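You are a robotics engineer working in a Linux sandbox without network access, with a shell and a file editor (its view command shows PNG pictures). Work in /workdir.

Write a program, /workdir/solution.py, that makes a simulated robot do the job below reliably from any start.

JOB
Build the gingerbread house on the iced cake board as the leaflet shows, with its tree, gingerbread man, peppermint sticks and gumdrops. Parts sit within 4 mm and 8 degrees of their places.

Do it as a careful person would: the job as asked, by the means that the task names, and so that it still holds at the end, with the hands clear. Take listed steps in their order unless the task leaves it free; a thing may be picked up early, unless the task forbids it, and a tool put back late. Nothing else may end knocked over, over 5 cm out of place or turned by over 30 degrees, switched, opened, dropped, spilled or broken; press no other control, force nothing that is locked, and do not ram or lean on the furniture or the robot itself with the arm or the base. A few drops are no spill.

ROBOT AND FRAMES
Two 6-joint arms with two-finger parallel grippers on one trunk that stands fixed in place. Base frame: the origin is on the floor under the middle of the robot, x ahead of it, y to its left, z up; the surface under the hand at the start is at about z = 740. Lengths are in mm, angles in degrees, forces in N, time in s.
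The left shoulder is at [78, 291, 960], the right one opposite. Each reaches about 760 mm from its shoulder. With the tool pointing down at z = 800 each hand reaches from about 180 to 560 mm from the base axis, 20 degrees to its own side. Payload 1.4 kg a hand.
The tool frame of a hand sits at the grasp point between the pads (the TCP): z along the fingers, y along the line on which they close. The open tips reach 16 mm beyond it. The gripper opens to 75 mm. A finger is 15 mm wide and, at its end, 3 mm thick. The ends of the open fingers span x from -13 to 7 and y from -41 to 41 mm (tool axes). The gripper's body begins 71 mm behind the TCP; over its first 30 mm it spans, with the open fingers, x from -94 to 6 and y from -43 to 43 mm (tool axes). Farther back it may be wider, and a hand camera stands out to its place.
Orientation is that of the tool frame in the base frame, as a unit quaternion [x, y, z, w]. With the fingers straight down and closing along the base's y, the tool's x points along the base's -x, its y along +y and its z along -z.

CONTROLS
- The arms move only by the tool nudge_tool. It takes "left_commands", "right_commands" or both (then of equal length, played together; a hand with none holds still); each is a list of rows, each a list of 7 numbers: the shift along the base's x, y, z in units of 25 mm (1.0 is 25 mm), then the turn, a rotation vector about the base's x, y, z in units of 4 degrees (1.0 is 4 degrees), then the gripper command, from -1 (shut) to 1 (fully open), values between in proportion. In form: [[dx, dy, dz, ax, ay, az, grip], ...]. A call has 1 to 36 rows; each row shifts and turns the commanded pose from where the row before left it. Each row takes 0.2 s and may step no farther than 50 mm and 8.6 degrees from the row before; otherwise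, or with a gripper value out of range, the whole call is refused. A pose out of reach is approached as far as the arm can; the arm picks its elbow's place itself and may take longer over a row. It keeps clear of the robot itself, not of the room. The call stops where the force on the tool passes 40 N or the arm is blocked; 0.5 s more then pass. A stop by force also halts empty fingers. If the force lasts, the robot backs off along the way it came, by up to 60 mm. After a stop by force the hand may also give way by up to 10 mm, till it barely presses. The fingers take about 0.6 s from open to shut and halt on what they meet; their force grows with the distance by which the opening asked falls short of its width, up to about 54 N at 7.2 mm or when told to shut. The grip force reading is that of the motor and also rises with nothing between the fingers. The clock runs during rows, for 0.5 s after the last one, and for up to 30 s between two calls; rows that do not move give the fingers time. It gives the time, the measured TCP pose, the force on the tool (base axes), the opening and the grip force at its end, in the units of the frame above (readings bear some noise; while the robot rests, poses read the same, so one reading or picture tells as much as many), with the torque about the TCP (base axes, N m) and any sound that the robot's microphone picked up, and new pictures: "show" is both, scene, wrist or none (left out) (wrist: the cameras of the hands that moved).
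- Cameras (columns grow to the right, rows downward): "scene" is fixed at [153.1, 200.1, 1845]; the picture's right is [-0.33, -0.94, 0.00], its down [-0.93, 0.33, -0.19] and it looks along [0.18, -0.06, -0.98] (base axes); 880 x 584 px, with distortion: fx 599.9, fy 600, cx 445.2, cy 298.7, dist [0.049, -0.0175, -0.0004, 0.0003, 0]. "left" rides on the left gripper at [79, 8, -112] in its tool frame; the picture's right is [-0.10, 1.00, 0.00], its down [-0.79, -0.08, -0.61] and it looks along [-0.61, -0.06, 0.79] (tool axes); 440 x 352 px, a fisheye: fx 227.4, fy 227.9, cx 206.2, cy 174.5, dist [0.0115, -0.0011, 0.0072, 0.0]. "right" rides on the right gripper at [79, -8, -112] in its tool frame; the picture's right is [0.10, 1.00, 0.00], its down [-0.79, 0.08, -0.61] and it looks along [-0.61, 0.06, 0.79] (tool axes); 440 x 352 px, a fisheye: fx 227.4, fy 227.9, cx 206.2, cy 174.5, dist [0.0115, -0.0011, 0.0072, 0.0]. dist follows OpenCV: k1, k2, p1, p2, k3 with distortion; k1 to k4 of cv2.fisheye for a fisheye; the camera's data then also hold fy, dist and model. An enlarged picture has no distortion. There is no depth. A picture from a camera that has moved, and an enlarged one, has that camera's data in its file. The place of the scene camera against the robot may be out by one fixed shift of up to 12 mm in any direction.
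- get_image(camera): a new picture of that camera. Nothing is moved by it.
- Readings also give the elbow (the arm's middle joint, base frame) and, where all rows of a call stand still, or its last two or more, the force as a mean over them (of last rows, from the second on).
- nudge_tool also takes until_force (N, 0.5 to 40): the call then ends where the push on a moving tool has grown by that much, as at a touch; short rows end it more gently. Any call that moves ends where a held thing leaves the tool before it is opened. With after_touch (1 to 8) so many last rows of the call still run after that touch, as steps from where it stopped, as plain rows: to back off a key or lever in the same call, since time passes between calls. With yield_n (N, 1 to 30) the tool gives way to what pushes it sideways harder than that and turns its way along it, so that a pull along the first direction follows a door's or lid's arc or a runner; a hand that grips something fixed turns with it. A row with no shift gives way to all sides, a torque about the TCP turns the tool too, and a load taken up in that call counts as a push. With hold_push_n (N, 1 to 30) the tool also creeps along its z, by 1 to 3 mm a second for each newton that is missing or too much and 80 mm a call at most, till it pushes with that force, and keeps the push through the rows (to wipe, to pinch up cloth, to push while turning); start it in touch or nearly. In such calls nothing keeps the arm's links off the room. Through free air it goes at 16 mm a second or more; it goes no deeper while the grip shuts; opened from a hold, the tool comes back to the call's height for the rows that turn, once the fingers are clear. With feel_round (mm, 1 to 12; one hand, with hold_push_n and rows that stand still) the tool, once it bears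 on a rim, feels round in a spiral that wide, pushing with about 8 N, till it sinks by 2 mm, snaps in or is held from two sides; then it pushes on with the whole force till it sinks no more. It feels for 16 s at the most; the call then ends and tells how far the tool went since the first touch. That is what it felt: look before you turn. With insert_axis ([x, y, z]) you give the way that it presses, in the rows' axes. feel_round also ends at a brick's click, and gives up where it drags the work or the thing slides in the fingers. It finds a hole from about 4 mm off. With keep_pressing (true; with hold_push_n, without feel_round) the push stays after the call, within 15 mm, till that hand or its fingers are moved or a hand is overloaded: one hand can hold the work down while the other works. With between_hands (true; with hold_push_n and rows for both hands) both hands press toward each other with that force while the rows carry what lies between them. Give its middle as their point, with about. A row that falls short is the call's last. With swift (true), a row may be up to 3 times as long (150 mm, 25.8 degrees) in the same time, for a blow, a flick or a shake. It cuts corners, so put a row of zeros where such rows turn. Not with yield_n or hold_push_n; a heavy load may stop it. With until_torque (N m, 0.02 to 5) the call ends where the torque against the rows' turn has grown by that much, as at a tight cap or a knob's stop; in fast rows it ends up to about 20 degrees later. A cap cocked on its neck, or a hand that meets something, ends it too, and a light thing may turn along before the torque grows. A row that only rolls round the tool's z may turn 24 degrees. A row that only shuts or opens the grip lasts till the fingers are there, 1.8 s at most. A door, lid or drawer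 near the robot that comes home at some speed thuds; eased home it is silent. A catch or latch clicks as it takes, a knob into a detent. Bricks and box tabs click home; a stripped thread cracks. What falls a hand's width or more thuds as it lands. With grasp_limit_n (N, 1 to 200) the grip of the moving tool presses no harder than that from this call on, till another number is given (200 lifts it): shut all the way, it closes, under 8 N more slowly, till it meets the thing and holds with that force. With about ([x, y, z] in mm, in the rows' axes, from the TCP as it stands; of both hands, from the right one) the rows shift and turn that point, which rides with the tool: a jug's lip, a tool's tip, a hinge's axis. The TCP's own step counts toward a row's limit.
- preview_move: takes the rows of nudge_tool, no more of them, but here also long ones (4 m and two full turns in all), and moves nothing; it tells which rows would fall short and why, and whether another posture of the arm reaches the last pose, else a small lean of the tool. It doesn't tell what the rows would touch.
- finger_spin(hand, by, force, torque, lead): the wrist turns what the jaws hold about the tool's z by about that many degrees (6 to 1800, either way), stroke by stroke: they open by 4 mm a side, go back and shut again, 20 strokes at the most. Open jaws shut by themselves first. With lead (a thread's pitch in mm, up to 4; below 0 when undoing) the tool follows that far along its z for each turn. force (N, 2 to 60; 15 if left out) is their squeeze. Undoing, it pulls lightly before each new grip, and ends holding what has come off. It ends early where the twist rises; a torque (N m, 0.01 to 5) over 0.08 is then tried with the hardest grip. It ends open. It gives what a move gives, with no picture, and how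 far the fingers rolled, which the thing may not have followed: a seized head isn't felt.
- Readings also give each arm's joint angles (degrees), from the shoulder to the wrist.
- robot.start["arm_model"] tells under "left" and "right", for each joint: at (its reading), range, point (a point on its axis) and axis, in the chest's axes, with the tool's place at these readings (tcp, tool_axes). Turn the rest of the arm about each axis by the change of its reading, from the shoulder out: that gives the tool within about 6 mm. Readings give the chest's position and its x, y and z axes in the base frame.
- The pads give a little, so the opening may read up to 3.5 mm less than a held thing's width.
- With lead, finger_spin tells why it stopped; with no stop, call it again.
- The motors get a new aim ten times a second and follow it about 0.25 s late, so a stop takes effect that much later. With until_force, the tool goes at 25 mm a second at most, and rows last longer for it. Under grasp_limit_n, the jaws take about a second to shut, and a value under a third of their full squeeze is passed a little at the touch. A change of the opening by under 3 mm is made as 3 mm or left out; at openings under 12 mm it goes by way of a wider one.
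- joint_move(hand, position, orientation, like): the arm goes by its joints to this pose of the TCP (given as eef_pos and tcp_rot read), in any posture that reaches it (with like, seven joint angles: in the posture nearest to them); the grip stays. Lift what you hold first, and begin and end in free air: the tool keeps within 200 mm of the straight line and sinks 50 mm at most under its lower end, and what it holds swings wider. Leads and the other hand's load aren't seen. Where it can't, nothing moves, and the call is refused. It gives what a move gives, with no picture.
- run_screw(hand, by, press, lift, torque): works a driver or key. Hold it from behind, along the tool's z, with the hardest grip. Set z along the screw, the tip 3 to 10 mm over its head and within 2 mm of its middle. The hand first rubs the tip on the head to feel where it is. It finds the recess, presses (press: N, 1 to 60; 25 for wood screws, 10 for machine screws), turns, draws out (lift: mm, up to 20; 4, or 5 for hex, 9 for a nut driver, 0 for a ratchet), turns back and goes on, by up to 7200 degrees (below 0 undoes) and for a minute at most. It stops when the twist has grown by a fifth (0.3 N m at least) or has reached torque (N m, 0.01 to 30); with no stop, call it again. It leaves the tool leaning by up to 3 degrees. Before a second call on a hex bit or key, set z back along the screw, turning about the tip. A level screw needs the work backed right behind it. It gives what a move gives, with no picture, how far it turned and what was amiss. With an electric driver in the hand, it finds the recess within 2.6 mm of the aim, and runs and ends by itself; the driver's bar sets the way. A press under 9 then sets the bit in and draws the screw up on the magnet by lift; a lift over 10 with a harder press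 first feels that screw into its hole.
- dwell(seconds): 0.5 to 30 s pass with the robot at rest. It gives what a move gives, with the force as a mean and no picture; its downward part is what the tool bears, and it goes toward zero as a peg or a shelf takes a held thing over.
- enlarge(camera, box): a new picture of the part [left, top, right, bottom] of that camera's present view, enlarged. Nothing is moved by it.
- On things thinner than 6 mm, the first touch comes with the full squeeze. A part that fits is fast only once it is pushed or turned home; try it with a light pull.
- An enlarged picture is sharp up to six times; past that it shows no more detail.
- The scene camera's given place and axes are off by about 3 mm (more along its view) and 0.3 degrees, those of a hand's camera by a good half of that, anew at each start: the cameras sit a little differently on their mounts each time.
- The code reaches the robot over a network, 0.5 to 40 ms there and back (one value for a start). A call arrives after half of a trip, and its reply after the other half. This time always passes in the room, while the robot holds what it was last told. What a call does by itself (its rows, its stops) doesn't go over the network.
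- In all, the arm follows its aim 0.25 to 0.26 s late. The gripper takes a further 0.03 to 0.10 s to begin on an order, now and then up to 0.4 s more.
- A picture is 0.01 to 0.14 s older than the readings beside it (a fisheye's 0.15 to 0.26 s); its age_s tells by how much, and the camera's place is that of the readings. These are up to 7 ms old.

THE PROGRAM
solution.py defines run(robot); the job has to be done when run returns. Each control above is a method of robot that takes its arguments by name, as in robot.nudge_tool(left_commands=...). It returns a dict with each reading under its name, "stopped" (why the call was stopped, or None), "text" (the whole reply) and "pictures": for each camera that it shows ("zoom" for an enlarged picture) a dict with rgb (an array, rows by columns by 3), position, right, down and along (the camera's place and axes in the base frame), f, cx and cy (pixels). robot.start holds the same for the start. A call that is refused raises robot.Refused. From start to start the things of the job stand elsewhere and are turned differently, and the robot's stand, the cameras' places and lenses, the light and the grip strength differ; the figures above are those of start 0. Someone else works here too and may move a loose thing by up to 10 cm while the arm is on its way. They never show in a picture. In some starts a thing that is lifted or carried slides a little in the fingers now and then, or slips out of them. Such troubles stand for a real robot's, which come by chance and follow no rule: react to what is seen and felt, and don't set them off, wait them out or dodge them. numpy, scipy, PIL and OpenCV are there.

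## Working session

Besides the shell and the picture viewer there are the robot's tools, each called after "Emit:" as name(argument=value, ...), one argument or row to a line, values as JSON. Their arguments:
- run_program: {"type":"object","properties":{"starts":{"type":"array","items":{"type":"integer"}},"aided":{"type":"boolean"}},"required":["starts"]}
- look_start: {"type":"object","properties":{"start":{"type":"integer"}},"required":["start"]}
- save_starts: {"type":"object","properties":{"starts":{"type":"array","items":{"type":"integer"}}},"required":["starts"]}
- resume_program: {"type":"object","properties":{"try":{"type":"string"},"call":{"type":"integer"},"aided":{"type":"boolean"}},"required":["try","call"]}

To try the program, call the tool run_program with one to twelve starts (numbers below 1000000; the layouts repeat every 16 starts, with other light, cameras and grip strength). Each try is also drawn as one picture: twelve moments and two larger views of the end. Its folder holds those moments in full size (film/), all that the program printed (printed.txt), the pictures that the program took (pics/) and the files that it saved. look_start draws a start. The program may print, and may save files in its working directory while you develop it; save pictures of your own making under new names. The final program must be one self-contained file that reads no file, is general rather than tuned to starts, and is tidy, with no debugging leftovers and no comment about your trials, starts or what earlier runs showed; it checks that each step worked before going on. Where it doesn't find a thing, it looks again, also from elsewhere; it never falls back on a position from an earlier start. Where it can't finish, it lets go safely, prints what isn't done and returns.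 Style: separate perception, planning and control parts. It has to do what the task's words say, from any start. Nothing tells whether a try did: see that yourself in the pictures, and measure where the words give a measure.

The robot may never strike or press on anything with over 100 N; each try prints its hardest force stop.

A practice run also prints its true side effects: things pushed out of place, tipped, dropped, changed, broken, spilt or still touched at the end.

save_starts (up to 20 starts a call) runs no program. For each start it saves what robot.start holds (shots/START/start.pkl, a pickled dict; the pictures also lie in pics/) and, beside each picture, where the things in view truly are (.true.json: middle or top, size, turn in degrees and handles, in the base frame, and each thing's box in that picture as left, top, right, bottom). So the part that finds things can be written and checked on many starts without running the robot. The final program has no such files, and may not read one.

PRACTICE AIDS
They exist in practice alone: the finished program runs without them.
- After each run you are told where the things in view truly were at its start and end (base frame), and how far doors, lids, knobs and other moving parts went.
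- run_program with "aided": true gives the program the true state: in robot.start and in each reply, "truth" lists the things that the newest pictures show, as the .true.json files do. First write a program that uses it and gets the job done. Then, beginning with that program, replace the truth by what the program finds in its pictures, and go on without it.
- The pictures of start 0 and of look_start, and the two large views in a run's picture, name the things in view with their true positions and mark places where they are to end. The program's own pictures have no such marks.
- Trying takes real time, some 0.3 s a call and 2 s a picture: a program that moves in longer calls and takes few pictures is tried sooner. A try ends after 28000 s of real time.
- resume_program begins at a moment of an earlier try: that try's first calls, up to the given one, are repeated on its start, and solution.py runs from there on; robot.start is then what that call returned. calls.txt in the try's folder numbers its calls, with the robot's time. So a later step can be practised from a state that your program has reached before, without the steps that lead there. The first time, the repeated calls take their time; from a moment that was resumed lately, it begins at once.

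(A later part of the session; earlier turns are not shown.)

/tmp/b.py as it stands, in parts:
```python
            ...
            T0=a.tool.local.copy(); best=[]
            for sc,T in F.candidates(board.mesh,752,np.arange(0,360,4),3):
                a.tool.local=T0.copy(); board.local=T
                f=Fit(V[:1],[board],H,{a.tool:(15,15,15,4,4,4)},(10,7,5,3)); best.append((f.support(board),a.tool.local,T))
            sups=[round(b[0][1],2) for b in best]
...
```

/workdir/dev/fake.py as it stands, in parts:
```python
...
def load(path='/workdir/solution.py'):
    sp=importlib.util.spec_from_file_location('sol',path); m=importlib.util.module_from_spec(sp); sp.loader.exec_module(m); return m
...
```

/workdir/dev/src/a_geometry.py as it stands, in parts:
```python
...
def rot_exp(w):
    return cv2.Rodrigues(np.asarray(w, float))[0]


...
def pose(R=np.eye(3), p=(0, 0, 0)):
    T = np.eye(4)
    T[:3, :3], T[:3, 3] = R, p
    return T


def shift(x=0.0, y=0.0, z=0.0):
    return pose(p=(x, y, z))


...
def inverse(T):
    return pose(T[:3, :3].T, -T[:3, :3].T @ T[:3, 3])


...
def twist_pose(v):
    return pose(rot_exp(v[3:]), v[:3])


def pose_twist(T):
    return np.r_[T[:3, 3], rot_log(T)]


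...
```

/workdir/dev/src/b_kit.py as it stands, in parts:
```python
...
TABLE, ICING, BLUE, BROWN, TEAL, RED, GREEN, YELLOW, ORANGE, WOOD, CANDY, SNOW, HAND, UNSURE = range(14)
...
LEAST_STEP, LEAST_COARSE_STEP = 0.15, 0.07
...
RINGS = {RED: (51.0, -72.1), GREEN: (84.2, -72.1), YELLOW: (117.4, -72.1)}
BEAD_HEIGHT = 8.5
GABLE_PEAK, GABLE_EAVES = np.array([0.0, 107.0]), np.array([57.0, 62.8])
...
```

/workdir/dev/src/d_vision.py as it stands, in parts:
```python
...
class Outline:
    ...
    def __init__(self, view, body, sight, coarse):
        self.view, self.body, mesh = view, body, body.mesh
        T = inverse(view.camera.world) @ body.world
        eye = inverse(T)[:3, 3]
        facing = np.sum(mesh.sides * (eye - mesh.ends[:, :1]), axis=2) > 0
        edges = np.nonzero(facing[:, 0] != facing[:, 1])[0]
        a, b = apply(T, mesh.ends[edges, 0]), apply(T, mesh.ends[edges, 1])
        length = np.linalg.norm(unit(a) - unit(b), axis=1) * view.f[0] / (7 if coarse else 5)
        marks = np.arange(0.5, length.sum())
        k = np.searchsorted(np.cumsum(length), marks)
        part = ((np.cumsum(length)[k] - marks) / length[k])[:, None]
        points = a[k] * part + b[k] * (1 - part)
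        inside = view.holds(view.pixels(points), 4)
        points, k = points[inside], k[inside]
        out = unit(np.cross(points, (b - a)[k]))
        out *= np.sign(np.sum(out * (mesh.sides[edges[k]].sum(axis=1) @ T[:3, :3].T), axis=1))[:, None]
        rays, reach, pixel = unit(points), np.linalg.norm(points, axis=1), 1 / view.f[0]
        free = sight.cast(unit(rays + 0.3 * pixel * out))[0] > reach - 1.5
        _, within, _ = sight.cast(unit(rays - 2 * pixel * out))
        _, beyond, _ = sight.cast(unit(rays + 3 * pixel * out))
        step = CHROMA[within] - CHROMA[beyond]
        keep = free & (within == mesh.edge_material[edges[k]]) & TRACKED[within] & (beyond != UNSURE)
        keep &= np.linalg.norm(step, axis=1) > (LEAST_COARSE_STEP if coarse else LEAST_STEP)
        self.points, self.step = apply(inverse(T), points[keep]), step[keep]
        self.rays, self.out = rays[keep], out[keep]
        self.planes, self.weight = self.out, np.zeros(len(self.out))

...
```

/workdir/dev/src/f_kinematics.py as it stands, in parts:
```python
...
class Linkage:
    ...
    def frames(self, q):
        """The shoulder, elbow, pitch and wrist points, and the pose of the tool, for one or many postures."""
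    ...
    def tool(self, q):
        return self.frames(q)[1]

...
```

View /tmp/v.png

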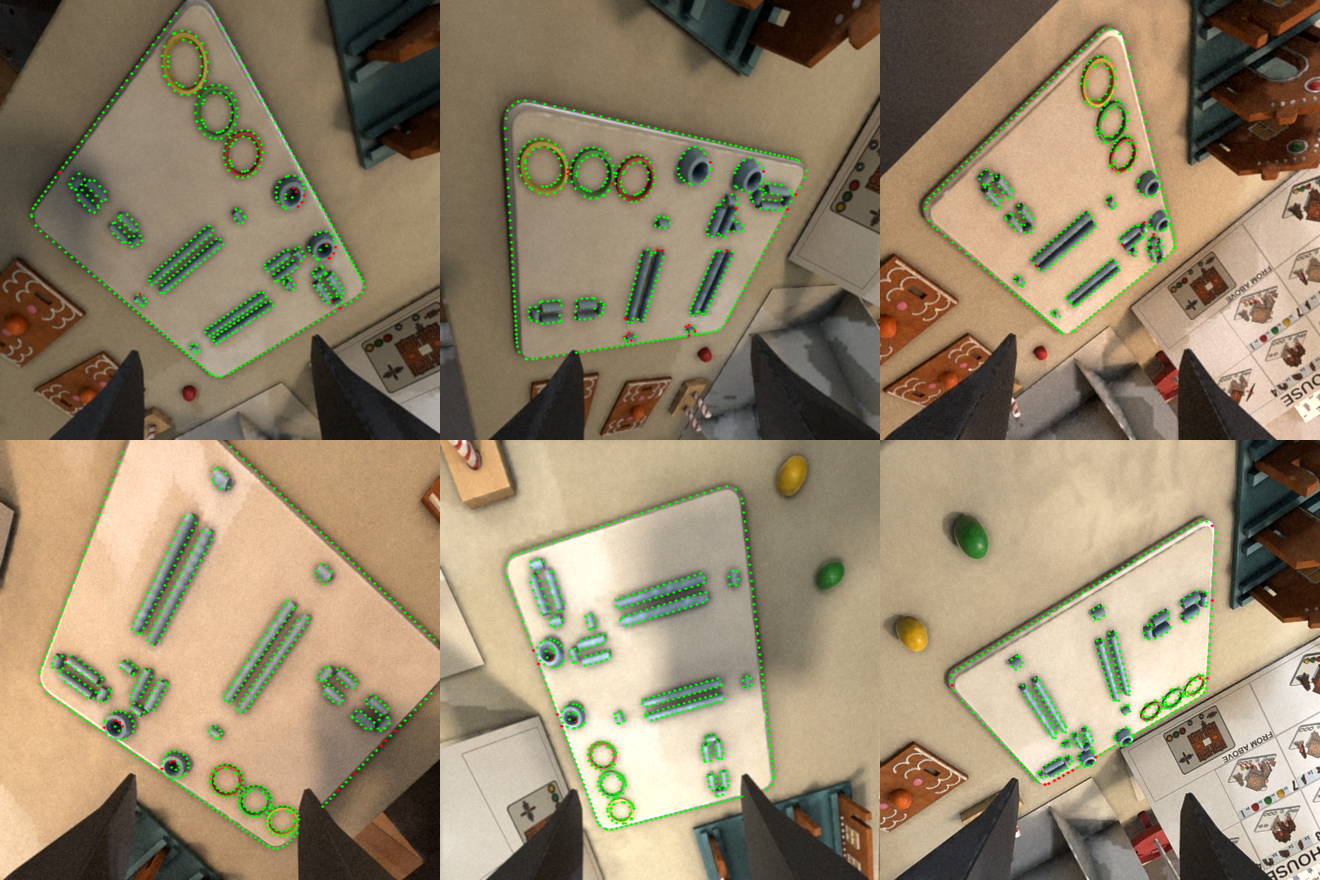

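```bash
cd /workdir/dev; python - <<'E'
s=open('src/b_kit.py').read()
a=s.index('HOUSE = '); b=s.index('BEAD_HEIGHT =')
s=s[:a]+'''HOUSE = np.array([-28.65, 22.35])
WALL_SPACING, GABLE_SPACING = 86.7, 96.4
DOOR_PLACE, MAN_PLACE, TREE_PLACE = (-49.85, -49.15), (-101.15, -74.35), (90.15, 42.55)
SOCKETS = (-56.85, -89.45), (1.55, -89.45)
RINGS = {RED: (47.95, -74.35), GREEN: (81.15, -74.35), YELLOW: (114.35, -74.35)}
'''+s[b:]
open('src/b_kit.py','w').write(s)
s=open('src/d_vision.py').read()
s=s.replace("        keep &= np.linalg.norm(step, axis=1) > (LEAST_COARSE_STEP if coarse else LEAST_STEP)","        keep &= (np.linalg.norm(step, axis=1) > (LEAST_COARSE_STEP if coarse else LEAST_STEP)) & (coarse | (within != ICING))")
open('src/d_vision.py','w').write(s)
E
sed -i 's/(10,7,5,3)); best/(16,12,9,7,5,3)); best/; s/np.arange(0,360,4),3)/np.arange(0,360,4),4)/' /tmp/b.py; ./py /tmp/b.py | grep -v hand-eye
cat > /tmp/c.py <<'E'
from truth import *
from g_arm import *
from scipy.optimize import least_squares
np.set_printoptions(suppress=True,precision=2,linewidth=200)
res=pickle.load(open('calib2.pkl','rb'))
def grav(L,Q):
    P,T=L.frames(Q); pts=[(P[:,0]+P[:,1])/2,(P[:,1]+P[:,2])/2,(P[:,2]+P[:,3])/2,P[:,3],T[:,:3,3]+T[:,:3,:3]@[-40,0,-95]]
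    def U(Q):
        P,T=L.frames(Q); return 9.81e-3*(1.2*(P[:,0,2]+P[:,1,2])/2+(P[:,1,2]+P[:,2,2])/2+.45*(P[:,2,2]+P[:,3,2])/2+.4*P[:,3,2]+.7*(T[:,2,3]+T[:,2,:3]@[-40,0,-95]))
    return -np.stack([(U(Q+1e-5*e)-U(Q))/1e-5 for e in np.eye(6)],1)
for mode in ('off','sag','sag+z','sag+z+cam'):
  print(mode); allE=[]; PP=[]
  for run,(obs,Ls,Tb) in res.items():
    obs=[o for o in obs if o['sup'][1]>0.75]; D={}
    for h in Ls:
        O=[o for o in obs if o['h']==h]; Q=np.array([o['read'] for o in O]); D[h]=(Q,np.array([o['rel2'] for o in O]),grav(Ls[h],Q))
    def resid(p,full=False):
        B=Tb@twist_pose(np.r_[p[:3],0,0,np.radians(p[3])]); E=[]
        for j,(h,(Q,rel,G)) in enumerate(D.items()):
            a=p[4+15*j:19+15*j]; T=Ls[h].tool(Q+np.radians(a[:6]+a[6:12]*G))@pose(rot_exp(np.radians(a[12:])))
            for t,r in zip(T,rel):
                f=shift(-20,0,110); e=pose_twist(inverse(t@f)@B@r@f); e[3:]=np.degrees(e[3:]); E.append(e)
        E=np.array(E)
        if full: return E
        pr=np.r_[20,20,2 if 'z' in mode else 1e-3,10,np.tile(np.r_[[4]*6,[.5 if 'sag' in mode else 1e-4]*6,[.17 if 'cam' in mode else 1e-4]*3],2)]
        return np.r_[(E/[.7,.7,.7,.25,.25,.25]).ravel(),p/pr]
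    p=least_squares(resid,np.zeros(34),loss='soft_l1').x; E=resid(p,True); allE.append(E); PP.append(p)
    print(' ',run,len(E),'board',p[:4],'rms',E.std(0), *([p[4:10],p[19:25]] if mode=='off' else [p[10:16],p[25:31]]))
  print('  total',np.concatenate(allE).std(0),np.median(np.abs(np.concatenate(allE)),0))
print(G.mean(0) if 0 else D['left'][2].mean(0),D['left'][2].std(0))
E
./py /tmp/c.py
```

```text
1 8 [([0.12, 0.13, 0.12, 0.76], 0.9, 0)]
4 6 [([0.56, 0.24, 0.15, 0.13], 0.65, 1), ([0.06, 0.09, 0.14, 0.9], 0.95, 3), ([0.13, 0.06, 0.65, 0.05], 0.88, 1), ([0.08, 0.22, 0.08, 0.12], 0.25, 1), ([0.5, 0.07, 0.14, 0.12], 0.67, 3)]
6 7 [([0.15, 0.11, 0.07, 0.53], 0.85, 5)]
7 6 [([0.09, 0.05, 0.86, 0.09], 0.96, 2), ([0.1, 0.11, 0.13, 0.96], 0.96, 2), ([0.12, 0.11, 0.06, 0.93], 0.95, 2), ([0.15, 0.74, 0.11, 0.17], 0.92, 2)]
10 6 []
13 6 []
off
  1 18 board [ -1.95 -11.73  -0.     2.29] rms [1.54 2.   0.93 0.32 0.36 0.23] [-2.59  0.42 -0.3   2.74  0.13 -0.43] [ 1.72  0.96 -2.05 -0.97  1.56  0.85]
  4 15 board [-6.32 -5.03 -0.   -0.57] rms [1.22 1.5  0.84 0.3  0.31 0.11] [-1.3   0.34 -0.28  2.43 -2.95 -0.41] [-1.88  0.2  -0.09  3.82 -0.77 -0.75]
  6 18 board [ 6.64 -0.18 -0.   -1.02] rms [0.66 0.75 1.26 0.18 0.16 0.13] [ 0.46  0.42 -1.03  0.71  0.01 -1.86] [ 0.28  0.92 -1.18  2.83  2.99 -2.92]
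  7 18 board [ 3.05 -9.06 -0.   -0.52] rms [0.54 0.84 0.85 0.26 0.22 0.13] [ 0.47  0.29 -0.41  3.01  1.64 -0.53] [ 0.18  0.84 -1.02  3.95  2.01 -2.92]
  10 18 board [ 2.17 -3.16 -0.    0.39] rms [1.24 1.16 1.49 0.3  0.47 0.21] [-2.19  0.36 -0.92  1.49 -3.23 -0.71] [-0.13  0.93 -1.37  0.98 -0.06 -4.42]
  13 18 board [ 6.39 -3.49 -0.   -0.22] rms [1.43 1.52 0.95 0.33 0.25 0.24] [-0.27  0.06 -0.56 -0.63 -0.16 -1.79] [-2.09  0.34 -0.44  1.05 -2.28  1.1 ]
  total [1.22 1.37 1.1  0.29 0.32 0.19] [0.65 0.7  0.67 0.21 0.2  0.1 ]
sag
  1 18 board [ -1.   -11.3   -0.     2.33] rms [1.31 1.3  0.78 0.37 0.4  0.21] [ 0.    0.03  0.2   0.44  0.04 -0.  ] [-0.    0.03 -0.07  1.22  0.3  -0.  ]
  4 15 board [-9.12 -5.66 -0.   -0.75] rms [0.69 1.01 0.84 0.2  0.23 0.12] [-0.    0.05 -0.06  0.73  0.84  0.01] [ 0.    0.09  0.15  0.91  1.96 -0.01]
  6 18 board [ 8.64 -1.09 -0.   -1.26] rms [0.56 0.73 0.81 0.17 0.16 0.13] [-0.    0.05  0.19  0.49  0.22 -0.01] [-0.    0.14  0.32  0.3  -0.17 -0.01]
  7 18 board [ 4.04 -9.15 -0.   -0.65] rms [0.48 0.62 0.59 0.25 0.24 0.13] [ 0.    0.03  0.16  0.54 -0.54 -0.01] [ 0.    0.04  0.08  0.29 -0.06  0.01]
  10 18 board [ 0.99 -2.89 -0.    0.31] rms [1.1  0.98 1.25 0.32 0.48 0.19] [-0.   -0.    0.11  0.38 -0.16  0.  ] [0.   0.09 0.17 0.45 0.1  0.  ]
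  13 18 board [ 4.97 -3.57 -0.   -0.29] rms [1.26 1.02 0.83 0.35 0.23 0.25] [-0.    0.07  0.42  0.56 -0.12 -0.  ] [ 0.    0.06  0.27  0.54  0.18 -0.01]
  total [1.03 0.98 0.88 0.29 0.32 0.18] [0.61 0.67 0.52 0.18 0.18 0.11]
sag+z
  1 18 board [ -1.41 -11.66  -7.29   2.34] rms [1.3  1.13 0.89 0.33 0.39 0.21] [-0.    0.02  0.19  0.24  0.03 -0.  ] [ 0.    0.02  0.23  0.69  0.17 -0.  ]
  4 15 board [-8.99 -5.57 -1.08 -0.73] rms [0.71 0.99 0.85 0.2  0.23 0.12] [ 0.    0.05 -0.02  0.67  0.83  0.01] [-0.    0.09  0.16  0.84  1.96 -0.01]
  6 18 board [ 8.15  0.45 -3.48 -1.19] rms [0.48 0.71 0.78 0.17 0.15 0.12] [ 0.    0.01  0.06  0.25  0.07 -0.01] [ 0.    0.11  0.21  0.25 -0.28 -0.01]
  7 18 board [ 4.09 -8.99 -0.6  -0.66] rms [0.47 0.64 0.59 0.24 0.24 0.13] [-0.    0.03  0.14  0.5  -0.57 -0.01] [-0.    0.04  0.06  0.26 -0.08  0.01]
  10 18 board [ 1.26 -3.04 -1.94  0.33] rms [1.08 0.99 1.23 0.32 0.48 0.19] [ 0.   -0.01  0.11  0.32 -0.17  0.  ] [-0.    0.08  0.15  0.31  0.07  0.  ]
  13 18 board [ 5.49 -3.6  -4.68 -0.3 ] rms [1.08 1.1  0.87 0.33 0.23 0.24] [ 0.    0.06  0.53  0.26 -0.18 -0.  ] [ 0.    0.04  0.29  0.27  0.09 -0.01]
  total [0.98 0.96 0.89 0.28 0.32 0.18] [0.47 0.63 0.51 0.17 0.18 0.11]
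sag+z+cam
  1 18 board [ -1.65 -11.17  -6.73   2.38] rms [1.27 1.06 0.91 0.33 0.39 0.22] [ 0.    0.02  0.13  0.23 -0.1  -0.  ] [ 0.    0.03  0.26  0.71  0.13 -0.  ]
  4 15 board [-8.6  -5.2  -1.12 -0.61] rms [0.77 0.87 0.85 0.19 0.22 0.12] [0.   0.05 0.01 0.7  0.89 0.01] [-0.    0.07  0.13  0.71  1.65 -0.01]
  6 18 board [ 8.2   0.2  -2.91 -1.09] rms [0.45 0.68 0.77 0.15 0.15 0.13] [ 0.    0.02  0.05  0.29 -0.04 -0.01] [ 0.    0.11  0.22  0.31 -0.22 -0.01]
  7 18 board [ 3.12 -9.65 -0.45 -0.41] rms [0.51 0.62 0.57 0.2  0.2  0.12] [-0.    0.05  0.14  0.54 -0.2  -0.01] [-0.    0.04  0.03  0.32  0.11  0.  ]
  10 18 board [ 1.52 -3.15 -2.22  0.42] rms [1.12 1.06 1.23 0.29 0.39 0.18] [ 0.   -0.01  0.12  0.37 -0.1   0.  ] [-0.    0.07  0.12  0.26 -0.03  0.  ]
  13 18 board [ 5.45 -3.68 -4.49 -0.25] rms [1.09 1.12 0.88 0.32 0.2  0.24] [-0.    0.06  0.55  0.28 -0.12 -0.  ] [-0.    0.04  0.35  0.29  0.33 -0.01]
  total [0.96 0.94 0.89 0.26 0.28 0.18] [0.52 0.59 0.53 0.15 0.15 0.1 ]
[ 0.    7.71  5.28  0.27 -0.    0.  ] [0.   2.59 0.27 0.31 0.16 0.01]
```

```bash
cd /workdir/dev; ls -la . src; wc -l src/*.py
```

```text
.:
total 66632
drwxr-xr-x 3 agent agent     4096 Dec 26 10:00 .
drwxr-xr-x 7 agent agent     4096 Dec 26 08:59 ..
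-rw-r--r-- 1 agent agent     3844 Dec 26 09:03 base0.py
-rw-r--r-- 1 agent agent     1120 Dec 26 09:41 boardP.pkl
-rw-r--r-- 1 agent agent     2912 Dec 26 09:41 board_fit.py
-rw-r--r-- 1 agent agent      647 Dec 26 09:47 build.py
-rw-r--r-- 1 agent agent   637716 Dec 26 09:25 calib.pkl
-rw-r--r-- 1 agent agent    96484 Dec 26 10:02 calib2.pkl
-rw-r--r-- 1 agent agent     2458 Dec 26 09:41 calib_fit.py
-rw-r--r-- 1 agent agent      778 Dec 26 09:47 dbg.py
-rw-r--r-- 1 agent agent     1482 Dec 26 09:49 fake.py
-rw-r--r-- 1 agent agent      589 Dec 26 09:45 fingerP.pkl
-rw-r--r-- 1 agent agent     1772 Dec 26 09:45 finger_fit.py
-rw-r--r-- 1 agent agent     2014 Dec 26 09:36 partsP.pkl
-rw-r--r-- 1 agent agent     3501 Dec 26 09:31 parts_param.py
-rwxr-xr-x 1 agent agent      123 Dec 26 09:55 py
-rw-r--r-- 1 agent agent     1327 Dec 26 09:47 recorder.py
-rw-r--r-- 1 agent agent     1406 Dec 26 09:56 replay.py
-rw-r--r-- 1 agent agent     2663 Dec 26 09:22 shape.py
drwxr-xr-x 2 agent agent     4096 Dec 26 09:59 src
-rw-r--r-- 1 agent agent     1770 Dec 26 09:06 tools.py
-rw-r--r-- 1 agent agent     1213 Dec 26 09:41 truth.py
-rw-r--r-- 1 agent agent 22976053 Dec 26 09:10 z13.pkl
-rw-r--r-- 1 agent agent 21444484 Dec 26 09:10 z5.pkl
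-rw-r--r-- 1 agent agent 22976053 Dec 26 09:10 z6.pkl

src:
total 72
drwxr-xr-x 2 agent agent  4096 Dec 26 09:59 .
drwxr-xr-x 3 agent agent  4096 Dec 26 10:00 ..
-rw-r--r-- 1 agent agent  6995 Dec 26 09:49 a_geometry.py
-rw-r--r-- 1 agent agent  5434 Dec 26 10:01 b_kit.py
-rw-r--r-- 1 agent agent  1737 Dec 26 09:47 c_hand.py
-rw-r--r-- 1 agent agent 11143 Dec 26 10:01 d_vision.py
-rw-r--r-- 1 agent agent  5661 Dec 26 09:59 e_search.py
-rw-r--r-- 1 agent agent  4379 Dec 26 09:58 f_kinematics.py
-rw-r--r-- 1 agent agent  6435 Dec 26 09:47 g_arm.py
-rw-r--r-- 1 agent agent  6267 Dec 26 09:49 i_space.py
  185 src/a_geometry.py
  101 src/b_kit.py
   32 src/c_hand.py
  209 src/d_vision.py
  102 src/e_search.py
   86 src/f_kinematics.py
  131 src/g_arm.py
  114 src/i_space.py
  960 total
```

```bash
cd /workdir/dev; cat src/a_geometry.py src/b_kit.py src/c_hand.py
```

```text
from functools import lru_cache
from itertools import product

import cv2
import numpy as np
from scipy.spatial import cKDTree
from scipy.spatial.transform import Rotation

# ======================================================================================
# Geometry: poses (4 x 4, mm) and meshes
# ======================================================================================

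X, Y, Z = np.eye(3)


def unit(v):
    v = np.asarray(v, float)
    return v / np.maximum(np.linalg.norm(v, axis=-1, keepdims=True), 1e-12)


def rot_exp(w):
    return cv2.Rodrigues(np.asarray(w, float))[0]


def rot_log(R):
    return Rotation.from_matrix(R[:3, :3]).as_rotvec()


def pose(R=np.eye(3), p=(0, 0, 0)):
    T = np.eye(4)
    T[:3, :3], T[:3, 3] = R, p
    return T


def shift(x=0.0, y=0.0, z=0.0):
    return pose(p=(x, y, z))


def turn(axis, degrees):
    return pose(rot_exp(axis * np.radians(degrees)))


def inverse(T):
    return pose(T[:3, :3].T, -T[:3, :3].T @ T[:3, 3])


def apply(T, points):
    return np.asarray(points, float) @ T[:3, :3].T + T[:3, 3]


def twist_pose(v):
    return pose(rot_exp(v[3:]), v[:3])


def pose_twist(T):
    return np.r_[T[:3, 3], rot_log(T)]


def blend(A, B, share):
    return A @ twist_pose(share * pose_twist(inverse(A) @ B))


def gap_between(A, B):
    """Distance (mm) and angle (degrees) between two poses."""
    return np.linalg.norm(A[:3, 3] - B[:3, 3]), np.degrees(np.linalg.norm(rot_log(inverse(A) @ B)))


def yaw_of(T):
    return np.degrees(np.arctan2(T[1, 0], T[0, 0]))


def triangulate(outline):
    """Ear clipping of a counter-clockwise outline; gives triples of indices."""
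    def left_of(a, b, c):
        return (b[0] - a[0]) * (c[1] - a[1]) - (b[1] - a[1]) * (c[0] - a[0])

    rest, triples = list(range(len(outline))), []
    while len(rest) > 3:
        for k in range(len(rest)):
            ear = rest[k - 2], rest[k - 1], rest[k]
            a, b, c = (outline[i] for i in ear)
            inside = (min(left_of(a, b, outline[i]), left_of(b, c, outline[i]), left_of(c, a, outline[i])) > -1e-9
                      for i in rest if i not in ear)
            if left_of(a, b, c) > 1e-9 and not any(inside):
                break
        triples.append(ear)
        rest.remove(ear[1])
    return triples + [tuple(rest)]


class Mesh:
    """Closed surfaces as outward triangles with a material each, and their convex edges."""

    def __init__(self, triangles, material, edges=None):
        self.triangles = np.asarray(triangles, float)
        self.material = np.broadcast_to(material, len(self.triangles))
        a, b, c = self.triangles.transpose(1, 0, 2)
        self.normals = unit(np.cross(b - a, c - a))
        self.ends, self.sides, self.edge_material = edges or self._convex_edges()

    def _convex_edges(self):
        normals = self.normals
        keys = [[tuple(p) for p in triangle] for triangle in np.round(self.triangles, 3) + 0.0]
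        owner = {(k[j - 1], k[j]): i for i, k in enumerate(keys) for j in range(3)}
        found = [((a, b), (normals[i], normals[owner[b, a]]), self.material[i]) for (a, b), i in owner.items()
                 if a < b and (b, a) in owner and np.cross(normals[i], normals[owner[b, a]]) @ unit(np.subtract(b, a)) > 0.01]
        return tuple(np.array(column) for column in zip(*found))

    def moved(self, T):
        return Mesh(apply(T, self.triangles), self.material,
                    (apply(T, self.ends), self.sides @ T[:3, :3].T, self.edge_material))

    def __add__(self, other):
        def both(name):
            return np.concatenate([getattr(self, name), getattr(other, name)])
        return Mesh(both("triangles"), both("material"), (both("ends"), both("sides"), both("edge_material")))


@lru_cache(maxsize=None)
def surface(mesh, spacing):
    """Points about so far apart on a mesh's faces, with the normal and the material at each."""
    points, faces = [], []
    for i, (a, b, c) in enumerate(mesh.triangles):
        n = int(max(np.linalg.norm(e) for e in (b - a, c - b, a - c)) / (0.7 * spacing)) + 1
        u, v = np.nonzero(np.add.outer(np.arange(n + 1), np.arange(n + 1)) <= n)
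        points.append(a + np.outer(u, b - a) / n + np.outer(v, c - a) / n)
        faces.append(np.full(len(u), i))
    points, faces = np.concatenate(points), np.concatenate(faces)
    _, kept = np.unique(np.c_[np.round(points / spacing), np.round(mesh.normals[faces])], axis=0, return_index=True)
    return points[kept], mesh.normals[faces[kept]], mesh.material[faces[kept]]


def joined(meshes):
    return sum(meshes[1:], meshes[0])


def prism(outline, low, high, material):
    """An outline in x and y, drawn out along z."""
    outline = np.asarray(outline, float)
    if cv2.contourArea(outline.astype(np.float32), oriented=True) < 0:
        outline = outline[::-1]
    under, over = (np.c_[outline, np.full(len(outline), z)] for z in (low, high))
    triangles = []
    for a, b, c in triangulate(outline):
        triangles += [over[[a, b, c]], under[[c, b, a]]]
    for i in range(len(outline)):
        triangles += [[under[i - 1], under[i], over[i]], [under[i - 1], over[i], over[i - 1]]]
    return Mesh(triangles, material)


def plate(outline, thickness, material):
    """An outline in x and z, drawn out evenly along y."""
    return prism(outline, -thickness / 2, thickness / 2, material).moved(turn(X, 90))


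def block(low, high, material):
    corners = [(low[0], low[1]), (high[0], low[1]), (high[0], high[1]), (low[0], high[1])]
    return prism(corners, low[2], high[2], material)


def loft(levels, material):
    """A solid through rectangles (z, x0, x1, y0, y1), from the lowest up."""
    rings = [np.array([(x0, y0, z), (x1, y0, z), (x1, y1, z), (x0, y1, z)], float) for z, x0, x1, y0, y1 in levels]
    quads = [rings[0][::-1], rings[-1]] + [np.array([a[i - 1], a[i], b[i], b[i - 1]])
                                           for a, b in zip(rings, rings[1:]) for i in range(4)]
    return Mesh([quad[half] for quad in quads for half in ([0, 1, 2], [0, 2, 3])], material)


def lathe(profile, material, sides=16):
    """A closed counter-clockwise profile of (radius, z), turned about z."""
    angles = np.arange(sides) * 2 * np.pi / sides
    rings = [np.c_[r * np.cos(angles), r * np.sin(angles), np.full(sides, z)] for r, z in profile]
    triangles = np.array([t for k in range(len(rings)) for i in range(sides) for t in (
        [rings[k - 1][i - 1], rings[k - 1][i], rings[k][i]], [rings[k - 1][i - 1], rings[k][i], rings[k][i - 1]])])
    area = np.linalg.norm(np.cross(triangles[:, 1] - triangles[:, 0], triangles[:, 2] - triangles[:, 0]), axis=1)
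    return Mesh(triangles[area > 1e-6], material)


def mirrored(half):
    """A whole outline from its half with x >= 0."""
    return list(half) + [(-x, z) for x, z in half[::-1] if x > 1e-6]


def arc(x, z, radius, first, last, count):
    return [(x + radius * np.cos(a), z + radius * np.sin(a)) for a in np.radians(np.linspace(first, last, count))]
from a_geometry import *

# ======================================================================================
# The kit: colours, shapes, and the places that the leaflet gives the parts
# ======================================================================================

TABLE, ICING, BLUE, BROWN, TEAL, RED, GREEN, YELLOW, ORANGE, WOOD, CANDY, SNOW, HAND, UNSURE = range(14)
# Colours as ln(red / green) and ln(green / blue), less those of the table; only the hand counts as dark.
CHROMA = np.array([(0, 0, 0), (-0.03, -0.08, 0), (-0.24, -0.27, 0), (0.40, 0.29, 0), (-0.38, -0.22, 0),
                   (0.93, -0.06, 0), (-0.66, 0.5, 0), (0.13, 0.88, 0), (0.66, 0.76, 0), (0.12, 0.12, 0),
                   (0.25, -0.13, 0), (-0.03, -0.08, 0), (-0.07, -0.16, -1.1), (0, 0, 0)])
TRACKED = ~np.isin(np.arange(14), (TABLE, UNSURE))
DARK_LEVEL = 5.0
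LEAST_STEP, LEAST_COARSE_STEP = 0.15, 0.07
EDGE_NOISE = 2.0
FISHEYE_RADIUS = 235

TABLE_Z = 740.0
BOARD_THICKNESS = 12.0
COOKIE = 6.0

# Places on the board, from the middle of its top; the house's front faces -y.
HOUSE = np.array([-28.65, 22.35])
WALL_SPACING, GABLE_SPACING = 86.7, 96.4
DOOR_PLACE, MAN_PLACE, TREE_PLACE = (-49.85, -49.15), (-101.15, -74.35), (90.15, 42.55)
SOCKETS = (-56.85, -89.45), (1.55, -89.45)
RINGS = {RED: (47.95, -74.35), GREEN: (81.15, -74.35), YELLOW: (114.35, -74.35)}
BEAD_HEIGHT = 8.5
GABLE_PEAK, GABLE_EAVES = np.array([0.0, 107.0]), np.array([57.0, 62.8])
RACK_SLOTS, RACK_FLOOR = (-78, -26, 26, 78), 8.0


def bead(x, y, length, yaw):
    section = mirrored([(3.5, 0), (3.5, 3.5), (2.05, 6.75), (0, BEAD_HEIGHT)])
    return plate(section, length, BLUE).moved(shift(x, y) @ turn(Z, yaw + 90))


def board_pieces():
    """The icing on the board, piece by piece, and last the board itself."""
    pair, beads = (-7, 7), []
    for x in HOUSE[0] + np.array([-0.5, 0.5]) * WALL_SPACING:
        beads += [(x + s, HOUSE[1], 80, 90) for s in pair] + [(x, HOUSE[1] + s, 9.9, 0) for s in (-66.5, 66.5)]
    x, y = DOOR_PLACE
    beads += [(x + s, y, 25.8, 90) for s in pair] + [(x, y - 19.1, 9.9, 0)]
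    x, y = MAN_PLACE
    beads += [(x, y + s, 28, 0) for s in pair] + [(x + s, y, 9.9, 90) for s in (-21.1, 21.1)]
    x, y = TREE_PLACE
    beads += [(x + a, y + s, 17, 0) for a in (-16.7, 16.7) for s in pair] + [(x + s, y, 9.9, 90) for s in (-31.2, 31.2)]
    socket = lathe([(12, 0), (10.1, 12.2), (7.4, 12.2), (5.5, 10), (5.5, 0)], BLUE)
    pieces = [bead(*b) for b in beads] + [socket.moved(shift(*place)) for place in SOCKETS]
    pieces += [lathe([(15.6, 0), (15, 3.5), (12.6, 3.5), (11.6, 0)], colour, 20).moved(shift(*place))
               for colour, place in RINGS.items()]
    corners = [p for (sx, sy), a in zip(((1, 1), (-1, 1), (-1, -1), (1, -1)), (0, 90, 180, 270))
               for p in arc(121 * sx, 91 * sy, 14, a, a + 90, 4)]
    return pieces + [prism(corners, -BOARD_THICKNESS, 0, ICING)]


def gable_half():
    down = unit(GABLE_EAVES - GABLE_PEAK)
    up = np.array([-down[1], down[0]])
    tab = [GABLE_PEAK + s * down + h * up for s, h in ((50.1, 0), (50.1, 6), (48.3, 10), (36.8, 10), (35, 6), (35, 0))]
    slot = [(37.8, 0), (39, 4), (39, 33.5), (47.6, 33.5), (47.6, 4), (48.8, 0)]
    return slot + [(57, 0), *map(tuple, [GABLE_EAVES, *tab, GABLE_PEAK])]


def dome(colour):
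    return lathe([(0, 0), (10, 0), (9.3, 9.9), (7.5, 15.1), (4.8, 17.4), (0, 19)], colour)


def rack(half_width):
    rails = [block((3.6 - half_width, y + s - 3.5, RACK_FLOOR), (half_width - 3.6, y + s + 3.5, 17), TEAL)
             for y in RACK_SLOTS for s in (-7.4, 7.4)]
    return joined([block((-half_width, -95.9, 0), (half_width, 95.9, RACK_FLOOR), TEAL), *rails])


def make_shapes():
    """Every shape stands on its own z = 0; flat cookies lie in their x and z."""
    tree = [(26.6, 0), (26.6, 10.5), (30.7, 10.5), (16.6, 36.7), (23.6, 36.7), (12.6, 60.7), (17.6, 60.7), (9.3, 82)]
    halves = {
        "wall": [(62, 0), (62, 62), (53.5, 62), (52.4, 59.5), (52.4, 30.5), (44, 30.5), (44, 59.5), (42.9, 62)],
        "window gable": gable_half(),
        "doorway gable": arc(0, 35.8, 15.7, 75, 0, 6) + [(15.7, 0)] + gable_half(),
        "door": [(14.9, 0)] + arc(0, 35.1, 14.9, 0, 90, 5),
        "man": [(0, 16), (1.2, 0), (17.3, 0), (10, 24.4), (10, 27.8)] + arc(17.3, 33.2, 5.4, -90, 90, 5)
        + arc(0, 49.5, 10.1, -50, 90, 6),
        "lower tree half": tree + [(5.5, 82), (4.2, 79.1), (4.2, 40.7)],
        "upper tree half": [(4.2, 42.4), (4.2, 2.9), (5.5, 0)] + tree}
    shapes = {name: plate(mirrored(half), COOKIE, BROWN) for name, half in halves.items()}
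    slots = [(x, 48.2 * end + y) for end in (1, -1) for x, y in ((0, 4.3), (9.2, 4.3), (9.2, -4.3), (0, -4.3))]
    half_roof = prism([(0, -66), (41, -66), (41, 66), (0, 66), *slots], 0, COOKIE, BROWN)
    shapes["roof"] = half_roof + half_roof.moved(turn(Z, 180)) + dome(ORANGE).moved(shift(z=COOKIE))
    shapes["chimney"] = plate(mirrored([(0, 11.8), (15.7, 0), (15.7, 43)]), 26.4, BROWN) \
        + block((-18, -15, 43), (18, 15, 47), SNOW)
    shapes["stick"] = lathe([(0, 0), (5, 0), (5, 62), (0, 62)], CANDY, 12)
    shapes["stick holder"] = block((-40, -20, 0), (40, 20, 16), WOOD)
    shapes.update({"red gumdrop": dome(RED), "green gumdrop": dome(GREEN), "yellow gumdrop": dome(YELLOW),
                   "wide rack": rack(69.8), "narrow rack": rack(35.7), "board": joined(board_pieces())})
    return shapes


SHAPES = make_shapes()
from b_kit import *

# ======================================================================================
# The hand's shape, in the tool frame
# ======================================================================================

# A finger, level by level: z, its least x, its thickness. Its front is flat.
FINGER_LEVELS = [(-62, -92, 24.4), (-53, -92, 23.9), (-35, -39, 16.7), (-23, -31, 11.4), (-11, -23.4, 6.9),
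                 (1, -15.5, 4.9), (11.3, -6.3, 3.0), (13.3, -4.3, 2.5)]
FINGER_FRONT, FINGER_REACH, WIDEST = 6.2, 16.0, 75.0
FINGERS = {side: loft([(z, x, FINGER_FRONT, min(0, side * t), max(0, side * t)) for z, x, t in FINGER_LEVELS], HAND)
           for side in (1, -1)}
PALM = block((-97, -43, -96), (6, 43, -62), UNSURE) + block((-73, -29, -200), (-15, 29, -96), UNSURE)


def ball_row(first, last, radius):
    count = int(np.linalg.norm(np.subtract(last, first)) / (1.1 * radius)) + 2
    return np.c_[np.linspace(first, last, count), np.full(count, radius)]


# Balls (x, y, z, radius) that fill the hand; those of a finger are counted from its pad.
FINGER_BALLS = np.vstack([ball_row((back + r, r, z), (7 - r, r, z), r) for z, back, r in (
    (13.5, -8, 2.5), (9.5, -12, 2.5), (5, -15, 3), (0, -18, 3), (-5, -21, 3.5), (-11, -26, 4.5), (-18, -33, 6),
    (-27, -45, 8), (-38, -68, 11), (-54, -97, 14))])
PALM_BALLS = np.vstack([*(ball_row((-80, y, -79), (-11, y, -79), 19) for y in (-26, 0, 26)),
                        ball_row((-46, 0, -115), (-44, 0, -175), 34), (-84, 0, -97, 19),
                        ball_row((-15, 0, -125), (66, 0, -125), 13), (83, 0, -122, 24)])


def hand_balls(gap):
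    pad = FINGER_BALLS + (0, gap / 2, 0, 0)
    return np.vstack([pad, pad * (1, -1, 1, 1), PALM_BALLS])
```

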